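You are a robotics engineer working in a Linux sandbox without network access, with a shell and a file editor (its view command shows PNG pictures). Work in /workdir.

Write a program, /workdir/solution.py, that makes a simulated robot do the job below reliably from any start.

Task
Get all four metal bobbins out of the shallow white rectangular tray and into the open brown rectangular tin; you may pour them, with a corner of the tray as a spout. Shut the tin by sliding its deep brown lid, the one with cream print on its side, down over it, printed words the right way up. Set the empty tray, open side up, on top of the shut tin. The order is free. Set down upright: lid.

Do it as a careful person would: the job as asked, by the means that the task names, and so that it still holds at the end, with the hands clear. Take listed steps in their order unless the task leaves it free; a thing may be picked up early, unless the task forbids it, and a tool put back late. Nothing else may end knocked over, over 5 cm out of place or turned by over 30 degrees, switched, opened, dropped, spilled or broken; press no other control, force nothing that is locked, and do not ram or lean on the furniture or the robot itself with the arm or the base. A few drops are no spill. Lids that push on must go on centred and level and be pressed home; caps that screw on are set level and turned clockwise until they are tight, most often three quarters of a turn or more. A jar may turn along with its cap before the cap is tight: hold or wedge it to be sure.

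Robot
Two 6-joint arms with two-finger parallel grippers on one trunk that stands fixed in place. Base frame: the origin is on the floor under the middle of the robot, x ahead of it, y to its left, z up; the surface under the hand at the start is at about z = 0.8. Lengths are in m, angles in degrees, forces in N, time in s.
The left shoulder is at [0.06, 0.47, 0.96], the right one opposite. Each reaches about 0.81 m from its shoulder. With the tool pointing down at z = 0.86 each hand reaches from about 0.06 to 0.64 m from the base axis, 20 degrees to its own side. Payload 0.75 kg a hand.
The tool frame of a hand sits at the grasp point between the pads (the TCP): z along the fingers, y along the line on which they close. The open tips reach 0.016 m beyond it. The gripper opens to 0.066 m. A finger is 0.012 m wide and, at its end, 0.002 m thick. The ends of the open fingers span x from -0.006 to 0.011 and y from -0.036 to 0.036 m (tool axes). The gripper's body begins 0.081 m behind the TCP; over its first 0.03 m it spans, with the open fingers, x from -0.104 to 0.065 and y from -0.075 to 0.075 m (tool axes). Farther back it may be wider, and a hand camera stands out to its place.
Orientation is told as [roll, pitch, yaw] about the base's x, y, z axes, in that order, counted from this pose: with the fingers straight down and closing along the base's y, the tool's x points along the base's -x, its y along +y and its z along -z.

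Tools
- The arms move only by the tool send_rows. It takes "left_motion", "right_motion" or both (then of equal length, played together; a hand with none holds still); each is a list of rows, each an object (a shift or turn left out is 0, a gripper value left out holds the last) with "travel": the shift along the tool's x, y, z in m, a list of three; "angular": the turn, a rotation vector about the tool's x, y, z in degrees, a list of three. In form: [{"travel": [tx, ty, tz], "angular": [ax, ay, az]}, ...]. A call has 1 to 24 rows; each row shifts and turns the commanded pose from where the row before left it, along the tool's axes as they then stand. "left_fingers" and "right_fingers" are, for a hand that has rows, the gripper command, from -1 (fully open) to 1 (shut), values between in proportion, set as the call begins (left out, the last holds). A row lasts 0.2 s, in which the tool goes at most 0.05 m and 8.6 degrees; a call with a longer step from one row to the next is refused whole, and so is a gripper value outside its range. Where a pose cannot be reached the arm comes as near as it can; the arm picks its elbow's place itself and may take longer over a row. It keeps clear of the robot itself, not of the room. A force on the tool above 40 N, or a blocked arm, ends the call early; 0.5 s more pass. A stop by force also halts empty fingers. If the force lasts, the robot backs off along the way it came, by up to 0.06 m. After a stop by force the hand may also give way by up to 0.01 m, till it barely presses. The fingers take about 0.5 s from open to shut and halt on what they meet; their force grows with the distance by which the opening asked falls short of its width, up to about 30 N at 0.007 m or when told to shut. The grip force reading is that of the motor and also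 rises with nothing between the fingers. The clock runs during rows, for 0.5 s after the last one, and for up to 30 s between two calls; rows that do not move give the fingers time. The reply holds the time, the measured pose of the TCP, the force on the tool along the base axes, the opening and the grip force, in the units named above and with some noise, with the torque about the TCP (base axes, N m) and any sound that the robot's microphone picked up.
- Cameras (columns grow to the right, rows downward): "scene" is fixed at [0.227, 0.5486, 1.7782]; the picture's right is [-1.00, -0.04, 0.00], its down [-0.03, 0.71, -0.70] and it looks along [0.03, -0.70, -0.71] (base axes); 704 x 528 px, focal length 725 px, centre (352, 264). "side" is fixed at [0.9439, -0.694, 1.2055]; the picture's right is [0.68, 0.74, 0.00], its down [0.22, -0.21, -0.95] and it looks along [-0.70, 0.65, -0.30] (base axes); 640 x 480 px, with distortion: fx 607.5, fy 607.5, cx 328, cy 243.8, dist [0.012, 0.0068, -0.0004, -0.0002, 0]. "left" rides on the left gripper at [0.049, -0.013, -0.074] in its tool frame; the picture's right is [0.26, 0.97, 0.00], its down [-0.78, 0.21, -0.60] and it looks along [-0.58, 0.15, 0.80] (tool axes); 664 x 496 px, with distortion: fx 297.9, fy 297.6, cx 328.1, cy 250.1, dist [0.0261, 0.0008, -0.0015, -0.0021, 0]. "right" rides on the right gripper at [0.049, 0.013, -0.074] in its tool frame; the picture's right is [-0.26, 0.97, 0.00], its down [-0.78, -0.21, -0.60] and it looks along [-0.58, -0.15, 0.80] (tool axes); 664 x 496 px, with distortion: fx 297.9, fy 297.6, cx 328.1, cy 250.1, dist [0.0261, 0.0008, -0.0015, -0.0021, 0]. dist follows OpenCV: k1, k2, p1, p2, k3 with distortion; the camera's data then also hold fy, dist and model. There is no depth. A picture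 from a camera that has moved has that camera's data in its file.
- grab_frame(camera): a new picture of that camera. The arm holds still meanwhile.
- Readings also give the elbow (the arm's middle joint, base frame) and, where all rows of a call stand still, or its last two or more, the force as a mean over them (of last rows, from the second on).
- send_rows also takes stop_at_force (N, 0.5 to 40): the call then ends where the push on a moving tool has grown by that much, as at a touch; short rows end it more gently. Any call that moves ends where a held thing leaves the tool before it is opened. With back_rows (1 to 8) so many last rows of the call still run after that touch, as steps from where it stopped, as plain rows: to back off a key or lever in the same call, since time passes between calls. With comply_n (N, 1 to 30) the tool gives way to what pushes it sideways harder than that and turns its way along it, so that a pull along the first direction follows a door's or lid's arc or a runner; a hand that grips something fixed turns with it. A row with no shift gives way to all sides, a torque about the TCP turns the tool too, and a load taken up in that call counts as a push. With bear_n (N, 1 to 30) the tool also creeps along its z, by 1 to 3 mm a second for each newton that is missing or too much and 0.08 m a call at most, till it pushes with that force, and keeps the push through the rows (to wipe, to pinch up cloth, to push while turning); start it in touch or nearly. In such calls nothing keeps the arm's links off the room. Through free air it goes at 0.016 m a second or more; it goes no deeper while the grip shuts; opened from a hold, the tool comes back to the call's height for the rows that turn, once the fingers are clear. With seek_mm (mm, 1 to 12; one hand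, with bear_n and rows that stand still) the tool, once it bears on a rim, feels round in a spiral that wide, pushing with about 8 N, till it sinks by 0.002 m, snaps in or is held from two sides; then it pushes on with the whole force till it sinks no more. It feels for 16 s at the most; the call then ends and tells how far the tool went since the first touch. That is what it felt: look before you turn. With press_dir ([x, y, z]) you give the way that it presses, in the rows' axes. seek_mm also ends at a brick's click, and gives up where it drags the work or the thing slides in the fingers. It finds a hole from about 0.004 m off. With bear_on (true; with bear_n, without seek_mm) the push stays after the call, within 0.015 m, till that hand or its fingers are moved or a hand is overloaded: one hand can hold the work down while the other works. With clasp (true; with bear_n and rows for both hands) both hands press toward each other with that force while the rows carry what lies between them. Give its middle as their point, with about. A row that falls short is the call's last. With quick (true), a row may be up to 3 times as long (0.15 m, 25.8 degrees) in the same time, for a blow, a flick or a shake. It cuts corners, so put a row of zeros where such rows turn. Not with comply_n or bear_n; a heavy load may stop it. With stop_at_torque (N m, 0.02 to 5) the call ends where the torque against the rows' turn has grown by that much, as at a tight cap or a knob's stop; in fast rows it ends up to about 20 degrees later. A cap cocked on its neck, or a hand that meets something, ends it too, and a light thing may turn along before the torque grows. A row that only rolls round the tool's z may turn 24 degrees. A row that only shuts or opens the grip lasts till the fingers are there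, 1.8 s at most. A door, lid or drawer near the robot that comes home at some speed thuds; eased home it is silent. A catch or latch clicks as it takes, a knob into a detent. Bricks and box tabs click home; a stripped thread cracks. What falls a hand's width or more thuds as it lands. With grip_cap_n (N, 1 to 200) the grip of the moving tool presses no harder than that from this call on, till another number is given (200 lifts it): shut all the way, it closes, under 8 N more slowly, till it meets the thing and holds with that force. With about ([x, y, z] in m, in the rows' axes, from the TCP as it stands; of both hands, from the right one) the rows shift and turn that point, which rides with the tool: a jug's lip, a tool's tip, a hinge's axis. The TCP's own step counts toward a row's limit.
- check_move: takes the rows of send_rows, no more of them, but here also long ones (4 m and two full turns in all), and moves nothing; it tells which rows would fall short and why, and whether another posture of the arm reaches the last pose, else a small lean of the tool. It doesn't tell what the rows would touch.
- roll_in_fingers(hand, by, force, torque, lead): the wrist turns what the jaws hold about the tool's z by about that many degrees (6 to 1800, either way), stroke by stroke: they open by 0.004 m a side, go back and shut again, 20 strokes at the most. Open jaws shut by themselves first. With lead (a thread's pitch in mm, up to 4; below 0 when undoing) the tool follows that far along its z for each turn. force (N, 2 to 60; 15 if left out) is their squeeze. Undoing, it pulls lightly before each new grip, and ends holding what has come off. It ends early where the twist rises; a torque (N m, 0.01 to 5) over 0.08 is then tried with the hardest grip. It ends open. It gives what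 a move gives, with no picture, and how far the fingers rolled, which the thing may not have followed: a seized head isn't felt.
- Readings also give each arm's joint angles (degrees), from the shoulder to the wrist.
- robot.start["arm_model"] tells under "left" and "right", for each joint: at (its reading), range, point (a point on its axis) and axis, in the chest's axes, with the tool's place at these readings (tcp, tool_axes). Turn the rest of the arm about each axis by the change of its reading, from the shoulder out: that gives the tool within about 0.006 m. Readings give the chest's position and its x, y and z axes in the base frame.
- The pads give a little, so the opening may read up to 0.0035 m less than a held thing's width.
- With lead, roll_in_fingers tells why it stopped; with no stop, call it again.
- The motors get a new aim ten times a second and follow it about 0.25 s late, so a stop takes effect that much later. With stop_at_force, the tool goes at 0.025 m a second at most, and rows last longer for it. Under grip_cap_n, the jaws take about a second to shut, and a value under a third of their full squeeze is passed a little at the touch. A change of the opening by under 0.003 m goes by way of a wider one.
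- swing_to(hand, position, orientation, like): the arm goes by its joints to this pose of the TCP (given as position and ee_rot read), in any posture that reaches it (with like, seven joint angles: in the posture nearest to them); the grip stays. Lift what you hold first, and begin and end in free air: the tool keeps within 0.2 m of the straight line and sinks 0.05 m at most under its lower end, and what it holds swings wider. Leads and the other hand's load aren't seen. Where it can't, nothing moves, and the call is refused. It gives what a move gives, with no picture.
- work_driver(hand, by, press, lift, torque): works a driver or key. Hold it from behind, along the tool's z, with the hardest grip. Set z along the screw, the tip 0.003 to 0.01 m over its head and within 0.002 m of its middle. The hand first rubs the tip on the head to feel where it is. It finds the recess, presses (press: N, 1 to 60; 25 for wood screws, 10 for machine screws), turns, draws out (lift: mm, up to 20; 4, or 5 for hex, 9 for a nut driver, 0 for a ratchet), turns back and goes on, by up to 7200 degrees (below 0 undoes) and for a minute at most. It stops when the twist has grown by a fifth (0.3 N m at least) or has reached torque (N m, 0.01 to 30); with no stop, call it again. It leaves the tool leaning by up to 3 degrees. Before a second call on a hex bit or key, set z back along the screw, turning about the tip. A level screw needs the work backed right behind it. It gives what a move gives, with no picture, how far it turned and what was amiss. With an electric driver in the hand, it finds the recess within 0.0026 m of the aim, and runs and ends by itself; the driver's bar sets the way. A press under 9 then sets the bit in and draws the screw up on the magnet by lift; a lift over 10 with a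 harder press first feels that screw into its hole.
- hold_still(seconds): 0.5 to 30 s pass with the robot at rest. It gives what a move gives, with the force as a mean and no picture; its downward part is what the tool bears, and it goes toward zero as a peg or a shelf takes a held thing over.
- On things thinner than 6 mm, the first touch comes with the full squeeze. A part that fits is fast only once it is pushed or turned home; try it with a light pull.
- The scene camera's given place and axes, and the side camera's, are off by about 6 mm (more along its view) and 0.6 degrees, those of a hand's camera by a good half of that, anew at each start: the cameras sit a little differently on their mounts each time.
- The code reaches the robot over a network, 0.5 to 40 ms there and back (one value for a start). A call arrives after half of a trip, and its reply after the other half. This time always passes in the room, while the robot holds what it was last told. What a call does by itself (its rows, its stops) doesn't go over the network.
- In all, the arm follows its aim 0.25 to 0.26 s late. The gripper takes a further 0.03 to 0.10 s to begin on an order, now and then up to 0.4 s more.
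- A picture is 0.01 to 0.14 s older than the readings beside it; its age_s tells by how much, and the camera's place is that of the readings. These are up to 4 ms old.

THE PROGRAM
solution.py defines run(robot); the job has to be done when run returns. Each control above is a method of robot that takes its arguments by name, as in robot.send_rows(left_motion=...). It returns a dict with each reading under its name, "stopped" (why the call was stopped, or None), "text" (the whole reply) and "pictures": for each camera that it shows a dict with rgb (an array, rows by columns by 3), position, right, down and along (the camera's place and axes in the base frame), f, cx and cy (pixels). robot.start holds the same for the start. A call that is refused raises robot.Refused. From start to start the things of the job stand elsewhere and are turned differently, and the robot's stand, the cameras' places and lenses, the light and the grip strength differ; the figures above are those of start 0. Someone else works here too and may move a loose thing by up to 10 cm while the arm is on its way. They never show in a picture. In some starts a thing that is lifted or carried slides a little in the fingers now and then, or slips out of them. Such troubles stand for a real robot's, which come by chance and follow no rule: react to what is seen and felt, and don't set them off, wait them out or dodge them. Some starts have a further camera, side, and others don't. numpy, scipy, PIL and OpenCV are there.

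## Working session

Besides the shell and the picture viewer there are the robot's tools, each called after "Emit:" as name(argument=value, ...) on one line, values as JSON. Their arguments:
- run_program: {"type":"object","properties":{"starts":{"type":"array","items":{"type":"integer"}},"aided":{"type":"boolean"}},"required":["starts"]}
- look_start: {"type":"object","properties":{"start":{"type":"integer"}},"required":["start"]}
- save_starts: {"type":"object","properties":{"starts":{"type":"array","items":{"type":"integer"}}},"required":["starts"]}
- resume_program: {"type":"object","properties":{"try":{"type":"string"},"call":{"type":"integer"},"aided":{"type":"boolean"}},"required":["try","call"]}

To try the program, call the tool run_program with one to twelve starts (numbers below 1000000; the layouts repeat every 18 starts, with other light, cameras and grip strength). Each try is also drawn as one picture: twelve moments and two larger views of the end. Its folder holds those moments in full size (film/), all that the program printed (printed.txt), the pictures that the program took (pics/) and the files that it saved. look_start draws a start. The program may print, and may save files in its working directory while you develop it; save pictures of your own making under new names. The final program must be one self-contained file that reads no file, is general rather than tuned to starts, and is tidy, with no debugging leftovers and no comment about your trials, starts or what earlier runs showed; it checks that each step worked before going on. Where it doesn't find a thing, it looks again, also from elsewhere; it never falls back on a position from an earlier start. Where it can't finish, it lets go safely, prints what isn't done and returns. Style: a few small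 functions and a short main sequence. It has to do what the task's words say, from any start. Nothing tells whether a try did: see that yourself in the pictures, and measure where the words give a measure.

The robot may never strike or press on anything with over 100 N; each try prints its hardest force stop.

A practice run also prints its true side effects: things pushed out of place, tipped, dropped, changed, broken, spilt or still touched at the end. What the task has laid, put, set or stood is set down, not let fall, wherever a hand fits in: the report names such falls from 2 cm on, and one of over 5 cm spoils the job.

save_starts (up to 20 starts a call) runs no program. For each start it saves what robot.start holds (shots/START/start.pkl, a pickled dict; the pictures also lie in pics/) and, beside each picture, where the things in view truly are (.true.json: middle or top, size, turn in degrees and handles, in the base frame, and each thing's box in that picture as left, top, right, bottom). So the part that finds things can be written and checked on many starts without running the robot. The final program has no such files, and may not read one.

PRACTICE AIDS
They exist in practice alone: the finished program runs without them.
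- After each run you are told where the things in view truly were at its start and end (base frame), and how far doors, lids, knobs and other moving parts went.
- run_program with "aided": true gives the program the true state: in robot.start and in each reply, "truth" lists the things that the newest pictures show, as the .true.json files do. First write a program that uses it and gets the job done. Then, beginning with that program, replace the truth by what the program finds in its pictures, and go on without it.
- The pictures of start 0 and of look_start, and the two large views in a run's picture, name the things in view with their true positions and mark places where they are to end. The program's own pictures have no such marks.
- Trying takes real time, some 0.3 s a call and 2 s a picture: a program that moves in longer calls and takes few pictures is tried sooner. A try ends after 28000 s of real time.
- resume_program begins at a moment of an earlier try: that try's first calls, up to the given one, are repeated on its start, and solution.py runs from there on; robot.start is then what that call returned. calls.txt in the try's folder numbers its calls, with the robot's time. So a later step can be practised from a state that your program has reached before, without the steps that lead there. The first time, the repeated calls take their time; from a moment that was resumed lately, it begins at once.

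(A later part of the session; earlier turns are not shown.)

```bash
cd /workdir && cat src/f_steps.py
```

```text
# ---------------------------------------------------------------- the job

# Where each box is pinched, and the yaw of the tool there, in its own frame.
PINCHES = {TRAY: [((0, .036, .003), 0), ((0, -.036, .003), 0), ((.0535, 0, .003), 90), ((-.0535, 0, .003), 90)],
           **{lid: [((0, 0, lid.size[2] - .026), 0)] for lid in LID_FORMS}}
WIDTHS = {'lid': (.053, .062), 'tray': (EMPTY, .006), 'bobbin': (.007, .0212)}  # as read when held
LEANS = range(-40, 41, 10)  # about the line on which the fingers close
SEAT = TABLE + .004  # height of the lid's foot on the shut tin
# The tilted lid's low corner is hooked over a corner of the tin. It nudges the tin along its length
# while that tilt is taken out, then across. Each row holds how far it has gone along and across
# and how deep it is (mm), and its tilt across and along (degrees).
HOOK = [(-12, -14, -18, 22, 9), (-11, -12, -4, 22, 9), (-9, -10, 7, 22, 9), (-6, -8, 12, 22, 9),
        (-1, -7, 13, 22, 9), (2.5, -7, 13, 22, 8), (4, -7, 13, 22, 5.5), (5.5, -7, 13, 22, 3),
        (5, -6, 12, 22, 0), (4.5, -2, 10.5, 21, 0), (4.5, 2, 9.5, 18, 0), (4.5, 4, 9.5, 14, 0),
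        (4.5, 5.5, 9.5, 10, 0), (4.5, 7, 10, 6.5, 0), (4.5, 7.5, 13, 3.5, 0), (4.5, 7, 19, 0, 0),
        *[(4, 6.5, depth, 0, 0) for depth in (29, 41, 53, 63, 70, 75)]]
# Fingertips that bear on the lying lid's upper edge and go this way roll it over: beyond its middle, and high (mm).
ROLL = [(26, 58), (33, 59), (40, 59), (47, 58), (54, 56), (61, 54), (67, 50), (74, 46), (80, 40), (85, 34), (105, 36)]


def hooking():
    """The lid's paths onto the tin, in the tin's frame."""
    for sx, sy, flip in itertools.product((1, -1), (1, -1), (0, 180)):
        signs = np.array([sx, sy, -1])
        corner = TIN.size * signs * [-.5, -.5, -1]
        middle = pose((LID.size / 2 - WALL) * [sx, sy, 0]) @ spin(flip)
        yield [pose(corner + signs * row[:3] / 1000, (0, -sx * row[4], 0)) @ pose(turn=(sy * row[3], 0, 0)) @ middle
               for row in HOOK]


def lowering(T):
    """The path straight down to a pose."""
    return [shifted(T, UP * gap) for gap in (.022, .012, .005, 0)]


def placings(cell, arm, held, frame, paths):
    """Options to lead a held box along one of the paths, which are given in this frame, with the hand above it."""
    for path in paths:
        tools = [frame @ step @ inv(held) for step in path]
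        if tools[-1][2, 2] < -.55:
            body = cell.clearance(apply(tools[-1], BODY))
            yield SimpleNamespace(cost=twisting(arm, tools[1]) + twisting(arm, tools[-1]) + crowding(body), arm=arm,
                                  path=path, poses=[shifted(tools[0], UP * .02), tools[-1]] + tools[::4])


def takings(cell, box, base, paths):
    """Options to pick the box up such that it can be led along one of the paths, given in the base's frame."""
    points = hand_points(OPENINGS[box.name])
    for (place, yaw), flip, lean in itertools.product(PINCHES[box], (0, 180), LEANS):
        grip = pinching(place, yaw + flip, apply(spin(yaw), (0, lean, 0)))
        T = cell.world.pose(box) @ grip
        cost = abs(lean) / 10 + yaw / 180 + crowding(cell.clearance(apply(T, points), box))
        for arm in cell.arms:
            for then in placings(cell, arm, inv(grip), cell.world.pose(base), paths):
                yield SimpleNamespace(cost=cost + twisting(arm, T) + then.cost, arm=arm, grip=grip,
                                      poses=[T, T @ pose(-.1 * UP), shifted(T, .1 * UP)] + then.poses)


def seize(cell, arm, thing, source, grip):
    """Brings the fingers down around a thing, shuts them and lifts it."""
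    goal = source @ grip
    distance = CRUISE + .01 - goal[2, 3] if thing in (TRAY, BOBBIN) else .06
    arm.approach(goal, -goal[:3, 2], distance, OPENINGS[thing.name])
    arm.settle(goal)
    arm.grip(0)
    low, high = WIDTHS[thing.name]
    if not low < arm.width < high:
        raise Trouble(f'the fingers missed the {thing.name}')
    arm.load, arm.held, arm.source = thing, inv(grip), source
    cell.world.levels.pop(thing, None)
    cell.rise(arm, level=LOW if thing is TRAY else CRUISE)


def take(cell, box, base, paths):
    """Picks the box up, unless it is held, for one of the paths; gives the arm that holds it."""
    cell.know(base, box)
    if not cell.holder(box):
        cell.survey(cell.choose(takings(cell, box, base, paths), f'the {box.name}').arm, base, box)
        plan = cell.choose(takings(cell, box, base, paths), f'the {box.name}')
        cell.confirm(plan.arm, box, plan.poses[0])
        seize(cell, plan.arm, box, cell.world.pose(box), plan.grip)
    return cell.holder(box)


def set_down(cell, arm, path):
    """Leads the load along a path and lets it go where it rests at the end."""
    start = aloft(arm, shifted(path[0], UP * .02) @ inv(arm.held))
    if arm.load is TRAY:
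        cell.skim(arm, start)
    else:
        arm.travel(start)
    cell.look(arm)
    try:
        arm.glide([step @ inv(arm.held) for step in path])
    except Trouble:
        if (arm.pose() @ arm.held)[2, 3] > path[-1][2, 3] + .018:
            raise
    cell.let_go(arm)


def bring(cell, box, base, paths):
    """Takes the box and leads it along one of the paths onto the base."""
    world, arm = cell.world, take(cell, box, base, paths)
    plan = cell.choose(placings(cell, arm, arm.held, world.pose(base), paths), f'the {base.name}')
    if box is LID:
        cell.confirm(arm, base, plan.poses[1])
    world.forget(base.name, world.place(base))
    set_down(cell, arm, world.pose(base) @ np.array(plan.path))


def free_spots(cell, box):
    """Roomy places for a box, those near the tin first, each as two poses across the nearer arm's reach."""
    spots = [(place, cell.clearance(place[None], box))
             for place in grid((.34, .4), np.arange(-.4, .4, .04), TABLE).reshape(-1, 3)]
    spots.sort(key=lambda spot: abs(spot[0][1] - cell.world.place(TIN)[1]) - 5 * min(spot[1], .13))
    for place in [place for place, room in spots if room > .08]:
        arm = min(cell.arms, key=lambda arm: apart(arm.shoulder, place))
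        yield [pose(place, (0, 0, bearing(arm.outward(place)) + across)) for across in (90, -90)]


def fetch(cell, box, rest=np.eye(4)):
    """Moves a box to the best free spot that an arm gets it to, and sets it down there in this pose."""
    cell.know(box)
    for spot in free_spots(cell, box):
        paths = [lowering(T @ rest) for T in spot]
        try:
            arm = cell.holder(box) or take(cell, box, box, inv(cell.world.pose(box)) @ np.array(paths))
            plan = cell.choose(placings(cell, arm, arm.held, np.eye(4), paths), 'a free spot')
        except OutOfReach:
            continue
        return set_down(cell, arm, plan.path)
    raise OutOfReach(f'no arm gets the {box.name} to a free spot')


def put_back(cell, arm):
    set_down(cell, cell.use(arm), lowering(arm.source))


def bobbin_grips(cell, arm, foot, others):
    """Options to pinch a bobbin."""
    points = hand_points(OPENINGS['bobbin'])
    for yaw, lean in itertools.product(cell.world.place(TRAY)[2] + np.arange(0, 360, 15), LEANS):
        T = pinching(foot + UP * (.003 + abs(lean) / 15000), yaw, apply(spin(yaw), (0, lean, 0)))
        near = apply(T, points)
        clearance = min([cell.clearance(near, inside=TRAY if foot[2] > TABLE else None)]
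                        + [BOBBIN.clearance(near - other) for other in others if other is not foot])
        yield SimpleNamespace(cost=abs(lean) / 10 + twisting(arm, T) + crowding(clearance), arm=arm, foot=foot,
                              poses=[T, T @ pose(-.1 * UP), shifted(T, .1 * UP)])


def bobbin_drops(cell, arm):
    """Options to let a bobbin go deep in the tin."""
    tin = cell.world.pose(TIN)
    points = np.vstack([hand_points(RELEASES['bobbin']), ring(.021, .021, .0105, .016) + PINCH * [1, 1, 0]])
    along = (-.014, .014)[cell.loose % 2]
    for yaw, lean, across, depth in itertools.product((90, -90), range(0, 41, 10), range(-9, 10, 3), (42, 34, 26, 18)):
        place = apply(tin, (along, across / 1000, TIN.size[2] - depth / 1000))
        T = pinching(place, heading(tin) + yaw, np.cross(arm.outward(place), UP) * lean)
        room = cell.clearance(apply(T, points), inside=TIN) + .0005
        cost = lean / 10 - depth / 10 + twisting(arm, T) + crowding(room)
        yield SimpleNamespace(cost=cost, arm=arm, poses=[T, T @ pose(-.08 * UP)])


def bobbin_arm(cell, place):
    """The arm that gets from this place into the tin most easily."""
    options = []
    for arm in cell.arms:
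        try:
            grip, drop = cell.choose(bobbin_grips(cell, arm, place, []), ''), cell.choose(bobbin_drops(cell, arm), '')
            options.append(SimpleNamespace(cost=grip.cost + drop.cost - (cell.out == [arm]), arm=arm, poses=[]))
        except OutOfReach:
            continue
    return cell.choose(options, 'both the bobbins and the tin').arm


def sightings(cell):
    """The feet of the bobbins that one view after another shows: in the tray, then on the table around."""
    world = cell.world
    for turn in (None, -70, 70):
        view = cell.overlook(cell.arms, cell.top(TRAY), .12, turn) if turn else cell.locate(TRAY)
        tray = world.pose(TRAY) if cell.watch(view, TRAY) else None
        feet = [] if tray is None else view.bobbins(world.eye(view), apply(tray, FLOOR * UP), .075)
        yield [foot for foot in feet if TRAY.gap(apply(inv(tray), foot)) < -.009]
    for part, turn in itertools.product((.5, 0, 1), (-80, 80)):
        middle = part * world.pose(TIN)[:3, 3] + (1 - part) * world.pose(TRAY)[:3, 3]
        view = cell.overlook(cell.arms, middle, .2, turn)
        cell.watch(view, None)
        yield [foot for foot in view.bobbins(world.eye(view), np.r_[middle[:2], TABLE], .16)
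               if TIN.gap(apply(inv(world.pose(TIN)), foot)) > .005]


def find_bobbins(cell):
    """Feet of bobbins that are not in the tin; the search goes on while some are not accounted for."""
    return next((feet for feet in sightings(cell) if feet or cell.loose <= 0), [])


def take_bobbin(cell, feet):
    """Picks up one of these bobbins."""
    arm = bobbin_arm(cell, np.mean(feet, 0))
    plan = cell.choose([grip for foot in feet for grip in bobbin_grips(cell, arm, foot, feet)], 'a bobbin')
    cell.survey(arm, TIN, TRAY)
    view = cell.overlook([arm], plan.foot + BOBBIN.size * UP, .1, like=plan.poses[0])
    cell.watch(view, None)
    feet = view.bobbins(cell.world.eye(view), plan.foot, .022, .4)
    if not feet:
        raise Trouble('the bobbin is no longer there')
    cell.world.forget(TRAY.name, cell.world.place(TRAY))
    seize(cell, arm, BOBBIN, pose(feet[0]), shifted(plan.poses[0], -plan.foot))


def drop_bobbin(cell, arm):
    cell.confirm(arm, TIN, cell.choose(bobbin_drops(cell, arm), 'the tin').poses[0], .095)
    goal = cell.choose(bobbin_drops(cell, arm), 'the tin').poses[0]
    arm.approach(goal, -goal[:3, 2], .07)
    if len(cell.world.measure_box(cell.look(arm), TIN).points) < 6:
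        raise Trouble('the tin is not around the fingers')
    cell.loose, cell.mishaps = cell.loose - 1, 0
    cell.let_go(arm)


def fill_tin(cell):
    cell.know(LID, TIN)
    while cell.loose > -4:
        if not cell.holder(BOBBIN):
            feet = find_bobbins(cell)
            if not feet:
                return
            take_bobbin(cell, feet)
        drop_bobbin(cell, cell.holder(BOBBIN))
    raise Trouble('the bobbins do not stay in the tin')


def rollings(cell):
    """Options to roll the lying lid over one of its long edges, best over that toward +y."""
    lid, points = cell.world.pose(LYING), hand_points(OPEN)
    for arm, side, yaw, lean in itertools.product(cell.arms, (1, -1), (90, -90), (-30, -20, -10, 0, 10)):
        steps = [pinching((0, side * far / 1000, high / 1000), yaw, (side * lean, 0, 0)) for far, high in ROLL]
        path = lid @ np.array(steps)
        cost = 20 * (side < 0) + abs(lean + 3) / 5 + crowding(cell.clearance(apply(path[-2], points), LYING) - .01)
        yield SimpleNamespace(cost=cost + twisting(arm, path[0]) + twisting(arm, path[-1]), arm=arm, steps=steps,
                              poses=[shifted(path[0], .05 * UP), *path])


def roll_lid(cell):
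    """Rolls the lying lid onto its rim or its top; should it fall back, the other edge is next."""
    cell.survey(cell.choose(rollings(cell), 'the lid').arm, LYING)
    plan = cell.choose(rollings(cell), 'the lid')
    cell.confirm(plan.arm, LYING, plan.poses[1])
    path = cell.world.pose(LYING) @ np.array(plan.steps)
    del cell.world.levels[LYING]
    cell.world.forget(LID.name, cell.world.place(LID) + [0, 0, 180])
    plan.arm.drag(path)
    cell.rise(plan.arm)


def right_lid(cell):
    """Gives a lid that has tumbled a quarter turn toward standing upright, or moves it where that can be done."""
    if LYING in cell.world.levels:
        roll_lid(cell)
    for lid in (UPTURNED, ENDWISE):
        if lid in cell.world.levels or cell.holder(lid):
            try:
                fetch(cell, lid, pose(UP * lid.size[0] / 2, (0, 90, 0)) @ pose(-UP * lid.size[2] / 2))
            except OutOfReach:
                fetch(cell, lid)


def is_shut(cell):
    """Whether the lid stands home where the tin was, and the tin nowhere else."""
    world, place = cell.world, cell.world.place(LID)
    if cell.holder(LID) or apart(place, world.place(TIN)) > .04:
        return False
    world.levels.pop(TIN, None)
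    if not cell.seek([LID], place, SEAT, .03):
        world.levels[TIN] = TABLE
        return False
    cell.look_over()
    hints = [hint for view in cell.overview
             for hint, fit in world.guesses(view, TIN, TABLE, place[:2] - .14, place[:2] + .14, 3) if sound(fit)]
    if any(cell.seek([TIN], hint, TABLE, .03) for hint in hints):
        del world.levels[LID]
    return LID in world.levels


def shut_tin(cell):
    right_lid(cell)
    if not is_shut(cell):
        bring(cell, LID, TIN, list(hooking()))
        if not is_shut(cell):
            raise Trouble('the tin is not shut')


def stack_tray(cell):
    bring(cell, TRAY, LID, [lowering(pose(LID.size * UP, (0, 0, flip))) for flip in (0, 180)])
    on_top = cell.seek([TRAY], cell.world.place(TRAY), cell.top(LID)[2], .03)
    if not on_top or LID.gap(apply(inv(cell.world.pose(LID)), cell.top(TRAY))) > -.012:
        raise Trouble('the tray is not squarely on the tin')


def recover(cell):
    """Gets the hands clear after a mishap."""
    for arm in cell.out:
        if arm.load and arm.width < EMPTY:
            cell.unload(arm)
        if not arm.load and not arm.opening:
            arm.grip(min(arm.width + .012, OPEN))
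        cell.rise(arm)


def persist(cell, step, movable):
    """Tries a step till it works.

    A load that has been no use is taken anew; where the arms do not reach, the movable box is fetched nearer.
    """
    cell.mishaps, too_far = 0, False
    while cell.mishaps < 12:
        try:
            recover(cell)
            holders = [arm for arm in cell.arms if arm.load]
            if holders and (too_far or cell.mishaps % 4 == 3):
                put_back(cell, holders[0])
            elif too_far:
                fetch(cell, movable)
            step(cell)
            return True
        except (Trouble, cell.robot.Refused) as error:
            print(error)
            cell.mishaps, too_far = cell.mishaps + 1, isinstance(error, OutOfReach) and not too_far
    return False


def finish(cell):
    """Sets down what is still held and parks the arms."""
    regardless = contextlib.suppress(Trouble, cell.robot.Refused)
    with regardless:
        recover(cell)
    for arm in cell.arms:
        with regardless:
            if arm.load:
                put_back(cell, arm)
        with regardless:
            if arm.load:
                cell.let_go(arm)
    for arm in cell.arms * 2:
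        with regardless:
            cell.park(arm)


def run(robot):
    cell = Cell(robot)
    steps = [(fill_tin, TRAY), (shut_tin, LID), (stack_tray, TRAY)]
    while steps and persist(cell, *steps[0]):
        steps.pop(0)
    finish(cell)
    if cell.loose > 0:
        print(f'not done: {cell.loose} of the bobbins were not seen into the tin')
    for step, _ in steps:
        print('not done:', step.__name__.replace('_', ' the '))
```

```bash
cd /workdir && sed -n 55,175p src/c_vision.py; cat src/[a-y]_*.py dev/z_log.py dev/sab8.py > solution.py; python3 -m py_compile solution.py; cat runs/025_start183/printed.txt | cut -c1-250 | tail -40
```

```text
                heights = np.linspace(.004, self.size[2] - .006, 16)[:, None]
                points.append(axis + sign * self.radius * normal + heights * UP)
                ways.append(np.tile(sign * UP, (16, 1)))
                sure.append(np.ones(16, bool))
        return np.vstack(points), np.vstack(ways), np.concatenate(sure)


TIN = Box('tin', (.118, .05, .075), .005, BROWN, [(0, .0745, -1, .03), (WALL, .0745, .03, 1), (0, 0, MIRROR, 1)], True)
LID = Box('lid', (.126, .058, .074), .005, BROWN, [(0, .073, -1, .12), (0, 0, MIRROR, 1)])
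LYING = Box('lid', (.126, .074, .058), .002, BROWN, [(0, .0575, -1, .12), (0, 0, MIRROR, 1)], None)
UPTURNED = Box('lid', LID.size, .005, BROWN, [(0, .0735, -1, .03), (WALL, .0735, .03, 1), (0, 0, MIRROR, 1)], True)
ENDWISE = Box('lid', (.074, .058, .126), .002, BROWN, [(0, .1255, -1, .12), (0, 0, MIRROR, 1)], None)
TRAY = Box('tray', (.11, .075, .012), .007, WHITE, [(0, .0115, -1, 1)], True)
BOBBIN = Box('bobbin', (.021, .021, .011), .0105, WHITE, [])
LID_FORMS = [LID, LYING, UPTURNED, ENDWISE]  # how the lid may land if it falls


class Fingers:
    """The fingers at an opening, in the tool frame, as their own camera sees them."""
    tint = DARK
    OUTLINE = np.array([[15.6, 17.6, -20], [8.3, 1.7, 16.4], [6, .1, 15.2], [-1.2, 0, 15.1], [-21.3, 5.6, -40]]) / 1000
    BLADE = np.array([[9.5, 3, 17.5], [7, -1, 16.5], [-2, -1, 16.5], [-2, 3, 16.5], [16.5, 19, -20],
                      [19, 1, -20], [-32, 7, -66], [-30, 30, -50], [17, 30, -40], [20, 5, -60]]) / 1000
    ROOT = np.array([[x, y, z] for x, z in ((18, -26), (24, -34), (28, -43), (30, -55), (0, -50))
                     for y in (3, 46)]) / 1000

    def __init__(self, width):
        self.parts, points, ways = [], [], []
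        for sign in (-1, 1):
            outline, *parts = [(part + [0, width / 2, 0]) * [1, sign, 1]
                               for part in (self.OUTLINE, self.BLADE, self.ROOT)]
            self.parts += parts
            for first, count in ((0, 14), (2, 6), (3, 14)):
                way = outline[first + 1] - outline[first]
                points.append(outline[first] + way * np.linspace(.12, .88, count)[:, None])
                ways.append(np.tile(sign * unit(way), (count, 1)))
        self.edges = np.vstack(points), np.vstack(ways), np.ones(sum(map(len, points)), bool)

    def contour(self, eye):
        return self.edges


def sample(image, pixels, outside=0):
    rows = pixels.reshape(len(pixels), -1, 2).astype(np.float32)
    values = cv2.remap(image, rows, None, cv2.INTER_LINEAR, borderValue=outside)
    return values.reshape(pixels.shape[:-1] + image.shape[2:])


class View:
    """A picture with the lens distortion taken out."""

    def __init__(self, camera, picture, arm=None):
        self.camera, self.arm = camera, arm
        self.angles = arm.q if arm else None
        self.given = pose(picture['position'])
        self.given[:3, :3] = Rot.from_matrix(np.c_[picture['right'], picture['down'], picture['along']]).as_matrix()
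        self.focal = np.array([picture['f'], picture.get('fy', picture['f'])])
        self.centre = np.array([picture['cx'], picture['cy']]) - .5
        rgb = np.asarray(picture['rgb'])
        lens = np.c_[np.r_[np.diag(self.focal), [[0, 0]]], np.r_[self.centre, 1]]
        maps = cv2.initUndistortRectifyMap(lens, np.array(picture.get('dist', [0.] * 5)), None, lens,
                                           rgb.shape[1::-1], cv2.CV_32FC1)
        self.rgb = np.float32(cv2.remap(rgb, *maps, cv2.INTER_CUBIC, borderMode=cv2.BORDER_REPLICATE))
        self.blind = cv2.remap(np.zeros(rgb.shape[:2], np.uint8), *maps, cv2.INTER_NEAREST, borderValue=1)

    def coarse(self, factor):
        """The same view with larger pixels, for what is very near."""
        view, scale = copy.copy(self), 1 / factor
        view.rgb, blind = (cv2.resize(np.float32(image), None, fx=scale, fy=scale, interpolation=cv2.INTER_AREA)
                           for image in (self.rgb, self.blind))
        view.blind = np.uint8(blind > .5)
        view.focal, view.centre = self.focal / factor, (self.centre + .5) / factor - .5
        return view

    def pixels(self, M, points):
        """Where the points of a frame M (given in the camera's frame) show."""
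        points = apply(M, points)
        return points[..., :2] / np.maximum(points[..., 2:], .004) * self.focal + self.centre

    def cover(self, M, points, margin=0):
        hull = cv2.convexHull(self.pixels(M, points).astype(np.int32))
        cv2.fillConvexPoly(self.blind, hull, 1)
        cv2.polylines(self.blind, [hull], True, 1, 2 * margin + 1)

    def slopes(self, tint, blur):
        """Gradient of the tint, scaled to the height of a step."""
        level = cv2.GaussianBlur(np.log(self.rgb + 12) @ tint[0], (0, 0), blur)
        slopes = np.dstack([cv2.Sobel(level, -1, 1, 0), cv2.Sobel(level, -1, 0, 1)]) * (blur * 2.5 / 8)
        return slopes * (1 - self.blind[..., None])

    def outline(self, M, shape):
        """Points of the shape's outline, their pixels, the outward normals there and which surely show."""
        points, ways, sure = shape.contour(inv(M)[:3, 3])
        pixels = self.pixels(M, points)
        along = unit(self.pixels(M, points + ways * 1e-4) - pixels)
        return points, pixels, np.c_[-along[:, 1], along[:, 0]], sure

    def edges(self, pixels, normals, reach, tint):
        """For each pixel: how far along its normal the best edge is, its weight, and whether it is in sight."""
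        steps = np.arange(-reach - 2, reach + 2.01, .5)
        across = np.c_[-normals[:, 1], normals[:, 0]][:, None, None] * np.array([-1.5, 0, 1.5])[:, None]
        strips = pixels[:, None, None] + steps[:, None, None] * normals[:, None, None] + across
        rgb, blind = sample(self.rgb, strips).mean(2), sample(self.blind, strips, 1).max(2) > 0
        level = np.log(rgb + 12) @ tint.T
        jump = np.linalg.norm(rgb[:, 5:-3] - rgb[:, 3:-5], axis=2)
        contrast = jump / (np.linalg.norm(rgb[:, 4:-4], axis=2) + 40)
        merit = np.sqrt(np.clip((level[:, :-8] - level[:, 8:]).max(2) / .4, 0, 1) * np.clip(contrast / .12, 0, 1.5))
        merit *= ~(blind[:, :-8] | blind[:, 4:-4] | blind[:, 8:])
        merit[:, 1:-1] *= (jump[:, 1:-1] >= jump[:, :-2]) & (jump[:, 1:-1] > jump[:, 2:])
        merit[:, [0, -1]] = 0
        steps, rows = steps[4:-4], np.arange(len(pixels))
        best = np.maximum(np.argmax(merit * np.sqrt(jump) * np.exp(-.5 * (steps / reach) ** 2), 1), 1)
        before, peak, after = (jump[rows, best + k] for k in (-1, 0, 1))
        offsets = steps[best] + .25 * np.clip((before - after) / np.minimum(before - 2 * peak + after, -1e-6), -1, 1)
        weights = np.minimum(merit[rows, best], 1)
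        return offsets, weights * (weights > .3), ~blind[:, blind.shape[1] // 2]

    def fit(self, shape, M, spread, reach, step=np.zeros(6), least=.55):
        """Fits the shape's outline to the edges, near the pose M with this covariance.

        The share tells how much of the outline in sight, taken as at least this part of it, lies on edges.
LOC 3 [0] [ 0.38 -0.19 81.58] ([0.382, -0.185, 0.837], -98.0, 0)
SAB laid
LOC 47 [1] [ 0.34 -0.12 57.47] ([0.335, -0.125, 0.829], -123.0, 90)
the lid has turned over
DRAG 90/-0/7 90/0/6 90/0/11 90/2/8 90/4/14 90/6/28 91/0/22 104/2/21 119/-1/17 121/-1/19 161/-12/6 180/-2/4 180/-2/2 180/0/3 180/1/3 180/-3/0
LOC 80 [2] [  0.31  -0.12 237.43] ([0.315, -0.12, 0.837], -123.0, 180)
the lid has turned over
LOC 117 [2] [   0.34   -0.12 -218.63] ([0.337, -0.121, 0.837], 141.0, 180)
the lid has turned over
LOC 124 [2] [   0.34   -0.12 -218.53] ([0.337, -0.121, 0.837], 141.0, 180)
LOC 152 [3] [  0.34  -0.12 -38.98] ([0.334, -0.121, 0.863], -39.0, 90)
the lid has turned over
LOC 182 [0] [   0.34   -0.12 -218.15] ([0.336, -0.121, 0.837], -38.0, 0)
the tin is not to be found
the right hand met something
LOC 344 [0] [   0.34   -0.12 -217.02] ([0.334, -0.121, 0.837], -37.0, 0)
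the tin is not to be found
the tin is not to be found
the tin is not to be found
the tin is not to be found
LOC 618 [0] [   0.34   -0.12 -215.3 ] ([0.332, -0.123, 0.837], -35.0, 0)
LOC 624 [0] [   0.34   -0.12 -215.32] ([0.332, -0.123, 0.837], -35.0, 0)
the right hand met something
real 2805 cpu 395 calls 741
```

Emit:
run_program(starts=[176,177,182,183], aided=true)

```text
start 176: the program ran to its end; ended at 304 s after 229 calls; force stops 1, the hardest at 46 N; side effects: none; picture: runs/039_start176/film.png
truly, at the start (base frame, m): full bobbin middle [0.242, 0.185, 0.809], turned -90.0 degrees; accessory tin middle [0.274, 0.004, 0.837], turned 40.0 degrees; empty bobbin middle [0.242, 0.135, 0.809], turned -90.0 degrees; empty bobbin middle [0.276, 0.135, 0.809], turned -90.0 degrees; full bobbin middle [0.276, 0.185, 0.809], turned -90.0 degrees; accessory tin lid middle [0.316, -0.203, 0.837], turned 20.0 degrees; bobbin tray middle [0.259, 0.16, 0.806], turned -90.0 degrees; leather tab middle [0.439, 0.165, 0.801], turned -83.0 degrees; leather strap middle [0.454, 0.225, 0.801], turned -95.0 degrees; leather strap middle [0.459, 0.285, 0.801], turned -86.0 degrees; heavy thread spool middle [0.549, 0.125, 0.822], turned -90.0 degrees
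truly, at the end (base frame, m): full bobbin middle [0.242, 0.185, 0.809], turned -90.0 degrees; accessory tin middle [0.262, 0.011, 0.837], turned 45.0 degrees; empty bobbin middle [0.242, 0.135, 0.809], turned -90.0 degrees; empty bobbin middle [0.276, 0.135, 0.809], turned -90.0 degrees; full bobbin middle [0.276, 0.185, 0.809], turned -90.0 degrees; accessory tin lid middle [0.262, 0.01, 0.842], turned 45.0 degrees; bobbin tray middle [0.259, 0.16, 0.806], turned -90.0 degrees; leather strap middle [0.459, 0.285, 0.801], turned -86.0 degrees; leather wax tin middle [0.56, -0.45, 0.811], turned -90.0 degrees; leather strap middle [0.454, 0.225, 0.801], turned -95.0 degrees; leather panel middle [0.57, -0.3, 0.801], turned -87.0 degrees; sponge middle [0.57, -0.58, 0.816]; leather tab middle [0.439, 0.165, 0.801], turned -83.0 degrees
LOC 3 [0] [ 0.32 -0.2  24.33] ([0.316, -0.203, 0.837], 20.0, 0)
stopped in row 3 (right hand): the force on the tool passed its limit at 46 N (the readings are from after the stop); the commanded pose is now the measured one
LOC 30 [0] [ 0.31 -0.25 19.47] ([0.304, -0.255, 0.837], 19.0, 0)
the lid has been moved
SAB laid
LOC 59 [1] [ 0.4  -0.08 48.95] ([0.402, -0.084, 0.829], 48.0, 90)
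the lid has turned over
DRAG 90/-1/5 90/-1/5 90/0/1 90/2/7 90/4/9 90/6/16 90/0/11 103/3/15 118/2/11 118/4/19 158/-14/5 158/-5/-0 158/-1/2 158/-1/-0 158/-0/2 158/-1/2
LOC 92 [2] [  0.39  -0.07 229.06] ([0.384, -0.069, 0.845], 48.0, 158)
the lid has turned over
LOC 123 [2] [   0.4    -0.08 -220.96] ([0.399, -0.084, 0.837], -41.0, 180)
the lid has turned over
LOC 151 [3] [  0.4   -0.08 -45.09] ([0.4, -0.087, 0.863], 135.0, 90)
the lid has turned over
LOC 181 [0] [  0.4   -0.08 -43.28] ([0.402, -0.085, 0.837], -43.0, 0)
real 381 cpu 19 calls 229

start 177: the program ran to its end; ended at 364 s after 246 calls; force stops 0; side effects: none; picture: runs/039_start177/film.png
truly, at the start (base frame, m): full bobbin middle [0.363, 0.01, 0.809], turned -90.0 degrees; accessory tin middle [0.435, -0.228, 0.837], turned -45.0 degrees; empty bobbin middle [0.363, -0.04, 0.809], turned -90.0 degrees; empty bobbin middle [0.397, -0.04, 0.809], turned -90.0 degrees; full bobbin middle [0.397, 0.01, 0.809], turned -90.0 degrees; accessory tin lid middle [0.372, -0.345, 0.837], turned 166.0 degrees; bobbin tray middle [0.38, -0.015, 0.806], turned -90.0 degrees; leather tab middle [0.56, -0.01, 0.801], turned -83.0 degrees; leather strap middle [0.575, 0.05, 0.801], turned -95.0 degrees; leather strap middle [0.58, 0.11, 0.801], turned -86.0 degrees
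truly, at the end (base frame, m): full bobbin middle [0.363, 0.01, 0.809], turned -90.0 degrees; accessory tin middle [0.444, -0.225, 0.837], turned -45.0 degrees; empty bobbin middle [0.363, -0.04, 0.809], turned -90.0 degrees; empty bobbin middle [0.397, -0.04, 0.809], turned -90.0 degrees; full bobbin middle [0.397, 0.01, 0.809], turned -90.0 degrees; accessory tin lid middle [0.444, -0.225, 0.842], turned 135.0 degrees; bobbin tray middle [0.38, -0.015, 0.806], turned -90.0 degrees; leather panel middle [0.57, -0.4, 0.801], turned -87.0 degrees; leather wax tin middle [0.56, -0.55, 0.811], turned -90.0 degrees
LOC 3 [0] [  0.37  -0.35 -14.67] ([0.372, -0.345, 0.837], 166.0, 0)
SAB laid
LOC 44 [3] [   0.33   -0.35 -159.11] ([0.34, -0.365, 0.829], 21.0, 90)
the lid has turned over
the fingers missed the lid
LOC 67 [1] [   0.34   -0.36 -159.12] ([0.34, -0.365, 0.829], 21.0, 90)
the lid has turned over
DRAG 90/1/7 90/-2/6 90/1/6 90/3/19 94/1/23 107/2/10 112/5/22 118/-1/15 157/-6/6 180/-2/-3 180/1/-6 180/2/4 180/-0/4 180/-2/-0
LOC 98 [2] [ 0.35 -0.38 21.42] ([0.346, -0.383, 0.837], 21.0, 180)
the lid has turned over
the lid has been moved
LOC 135 [2] [  0.34  -0.36 -68.47] ([0.336, -0.362, 0.837], -69.0, 180)
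the lid has turned over
LOC 163 [3] [   0.34   -0.36 -248.13] ([0.338, -0.359, 0.863], 112.0, 90)
the lid has turned over
LOC 170 [3] [   0.34   -0.36 -248.11] ([0.338, -0.359, 0.863], 112.0, 90)
LOC 196 [0] [   0.34   -0.36 -248.61] ([0.336, -0.36, 0.837], -69.0, 0)
real 431 cpu 23 calls 246

start 182: the program ran to its end; ended at 505 s after 334 calls; force stops 0; side effects: none; picture: runs/039_start182/film.png
truly, at the start (base frame, m): full bobbin middle [0.363, 0.263, 0.809], turned -90.0 degrees; accessory tin middle [0.298, 0.047, 0.837], turned 100.0 degrees; empty bobbin middle [0.363, 0.213, 0.809], turned -90.0 degrees; empty bobbin middle [0.397, 0.213, 0.809], turned -90.0 degrees; full bobbin middle [0.397, 0.263, 0.809], turned -90.0 degrees; accessory tin lid middle [0.482, -0.124, 0.837], turned 78.0 degrees; bobbin tray middle [0.38, 0.238, 0.806], turned -90.0 degrees; leather strap middle [0.575, 0.303, 0.801], turned -95.0 degrees; leather tab middle [0.56, 0.243, 0.801], turned -83.0 degrees; leather strap middle [0.58, 0.363, 0.801], turned -86.0 degrees; heavy thread spool middle [0.67, 0.203, 0.822], turned -90.0 degrees; repair ticket middle [0.734, 0.465, 0.801]
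truly, at the end (base frame, m): full bobbin middle [0.363, 0.263, 0.809], turned -90.0 degrees; accessory tin middle [0.297, 0.042, 0.837], turned 104.0 degrees; empty bobbin middle [0.363, 0.213, 0.809], turned -90.0 degrees; empty bobbin middle [0.397, 0.213, 0.809], turned -90.0 degrees; full bobbin middle [0.397, 0.263, 0.809], turned -90.0 degrees; accessory tin lid middle [0.297, 0.042, 0.842], turned 104.0 degrees; bobbin tray middle [0.38, 0.238, 0.806], turned -90.0 degrees; leather wax tin middle [0.56, -0.45, 0.811], turned -90.0 degrees; leather strap middle [0.58, 0.363, 0.801], turned -86.0 degrees; sponge middle [0.57, -0.58, 0.816]; leather strap middle [0.575, 0.303, 0.801], turned -95.0 degrees; leather panel middle [0.57, -0.3, 0.801], turned -87.0 degrees; leather tab middle [0.56, 0.243, 0.801], turned -83.0 degrees
truly, parts that move: folding knee lever arm turns from 0 (shut) to 80 (open) degrees: -0 at the start, -0 to -0 on the way, -0 at the end; hand wheel turns from 0 (shut) to 360 (open) degrees: 0 at the start, 0 to 0 on the way, 0 at the end; clutch knob turns from 0 (shut) to 60 (open) degrees: 0 at the start, 0 to 0 on the way, 0 at the end
LOC 3 [0] [ 0.48 -0.15 82.41] ([0.482, -0.124, 0.837], 78.0, 0)
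SAB laid
LOC 45 [1] [ 0.39 -0.12 50.1 ] ([0.383, -0.118, 0.829], 49.0, 90)
the lid has turned over
DRAG 90/-0/6 90/0/6 90/2/8 90/4/12 90/6/22 90/-0/11 90/0/12 90/1/19 90/0/20 90/0/18 90/-0/19 90/-0/10 90/20/39 90/-0/23 90/-0/18
LOC 100 [1] [  0.26  -0.1  231.68] ([0.263, -0.086, 0.829], 50.0, 90)
the lid has turned over
DRAG 90/-0/5 90/1/6 90/1/12 90/3/17 90/0/10 80/2/17 64/0/16 62/-0/19 56/-1/13 37/-6/5 90/-3/4 90/1/4 90/2/4 90/-2/2
LOC 128 [1] [  0.26  -0.09 412.94] ([0.256, -0.089, 0.829], 52.0, 90)
the lid has turned over
LOC 137 [1] [  0.26  -0.09 412.84] ([0.256, -0.089, 0.829], 52.0, 90)
DRAG 90/1/7 90/-1/5 90/1/8 90/3/11 91/5/20 91/0/16 96/1/12 104/3/21 110/0/11 118/6/18 151/-14/2 180/-2/3 180/0/2 180/1/4 180/0/2
LOC 165 [2] [  0.24  -0.07 596.37] ([0.24, -0.071, 0.837], 55.0, 180)
the lid has turned over
LOC 239 [3] [   0.41   -0.11 -222.63] ([0.403, -0.118, 0.863], -44.0, 90)
the lid has turned over
LOC 250 [3] [   0.41   -0.11 -222.69] ([0.403, -0.118, 0.863], -44.0, 90)
LOC 276 [0] [  0.4   -0.12 -44.42] ([0.396, -0.126, 0.837], -45.0, 0)
real 633 cpu 45 calls 334

start 183: the program ran to its end; ended at 248 s after 190 calls; force stops 0; side effects: none; picture: runs/039_start183/film.png
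truly, at the start (base frame, m): full bobbin middle [0.363, 0.26, 0.809], turned -90.0 degrees; accessory tin middle [0.441, 0.055, 0.837], turned 59.0 degrees; empty bobbin middle [0.363, 0.21, 0.809], turned -90.0 degrees; empty bobbin middle [0.397, 0.21, 0.809], turned -90.0 degrees; full bobbin middle [0.397, 0.26, 0.809], turned -90.0 degrees; accessory tin lid middle [0.382, -0.185, 0.837], turned -98.0 degrees; bobbin tray middle [0.38, 0.235, 0.806], turned -90.0 degrees; leather tab middle [0.56, 0.24, 0.801], turned -83.0 degrees; leather strap middle [0.575, 0.3, 0.801], turned -95.0 degrees; leather strap middle [0.58, 0.36, 0.801], turned -86.0 degrees; heavy thread spool middle [0.67, 0.2, 0.822], turned -90.0 degrees
truly, at the end (base frame, m): full bobbin middle [0.363, 0.26, 0.809], turned -90.0 degrees; accessory tin middle [0.434, 0.022, 0.837], turned 66.0 degrees; empty bobbin middle [0.363, 0.21, 0.809], turned -90.0 degrees; empty bobbin middle [0.397, 0.21, 0.809], turned -90.0 degrees; full bobbin middle [0.397, 0.26, 0.809], turned -90.0 degrees; accessory tin lid middle [0.31, -0.114, 0.837], turned -125.0 degrees; bobbin tray middle [0.38, 0.235, 0.806], turned -90.0 degrees; leather wax tin middle [0.56, -0.45, 0.811], turned -90.0 degrees; leather strap middle [0.58, 0.36, 0.801], turned -86.0 degrees; leather panel middle [0.57, -0.3, 0.801], turned -87.0 degrees; leather strap middle [0.575, 0.3, 0.801], turned -95.0 degrees; sponge middle [0.57, -0.58, 0.816]; leather tab middle [0.56, 0.24, 0.801], turned -83.0 degrees
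LOC 3 [0] [ 0.38 -0.19 81.63] ([0.382, -0.185, 0.837], -98.0, 0)
SAB laid
LOC 45 [1] [ 0.33 -0.12 55.59] ([0.324, -0.121, 0.829], -125.0, 90)
the lid has turned over
DRAG 90/0/6 90/-1/5 90/-0/5 90/1/8 90/3/19 92/0/6 104/3/11 113/4/15 123/4/19 178/-11/4 180/-2/4 180/-0/3 180/0/3 180/1/6 180/0/1
LOC 77 [2] [  0.31  -0.11 235.5 ] ([0.308, -0.112, 0.837], -125.0, 180)
the lid has turned over
the left hand met something
the left hand met something
the left hand met something
the left hand met something
the left hand met something
the left hand met something
the left hand met something
the left hand met something
the left hand met something
real 297 cpu 12 calls 190
```

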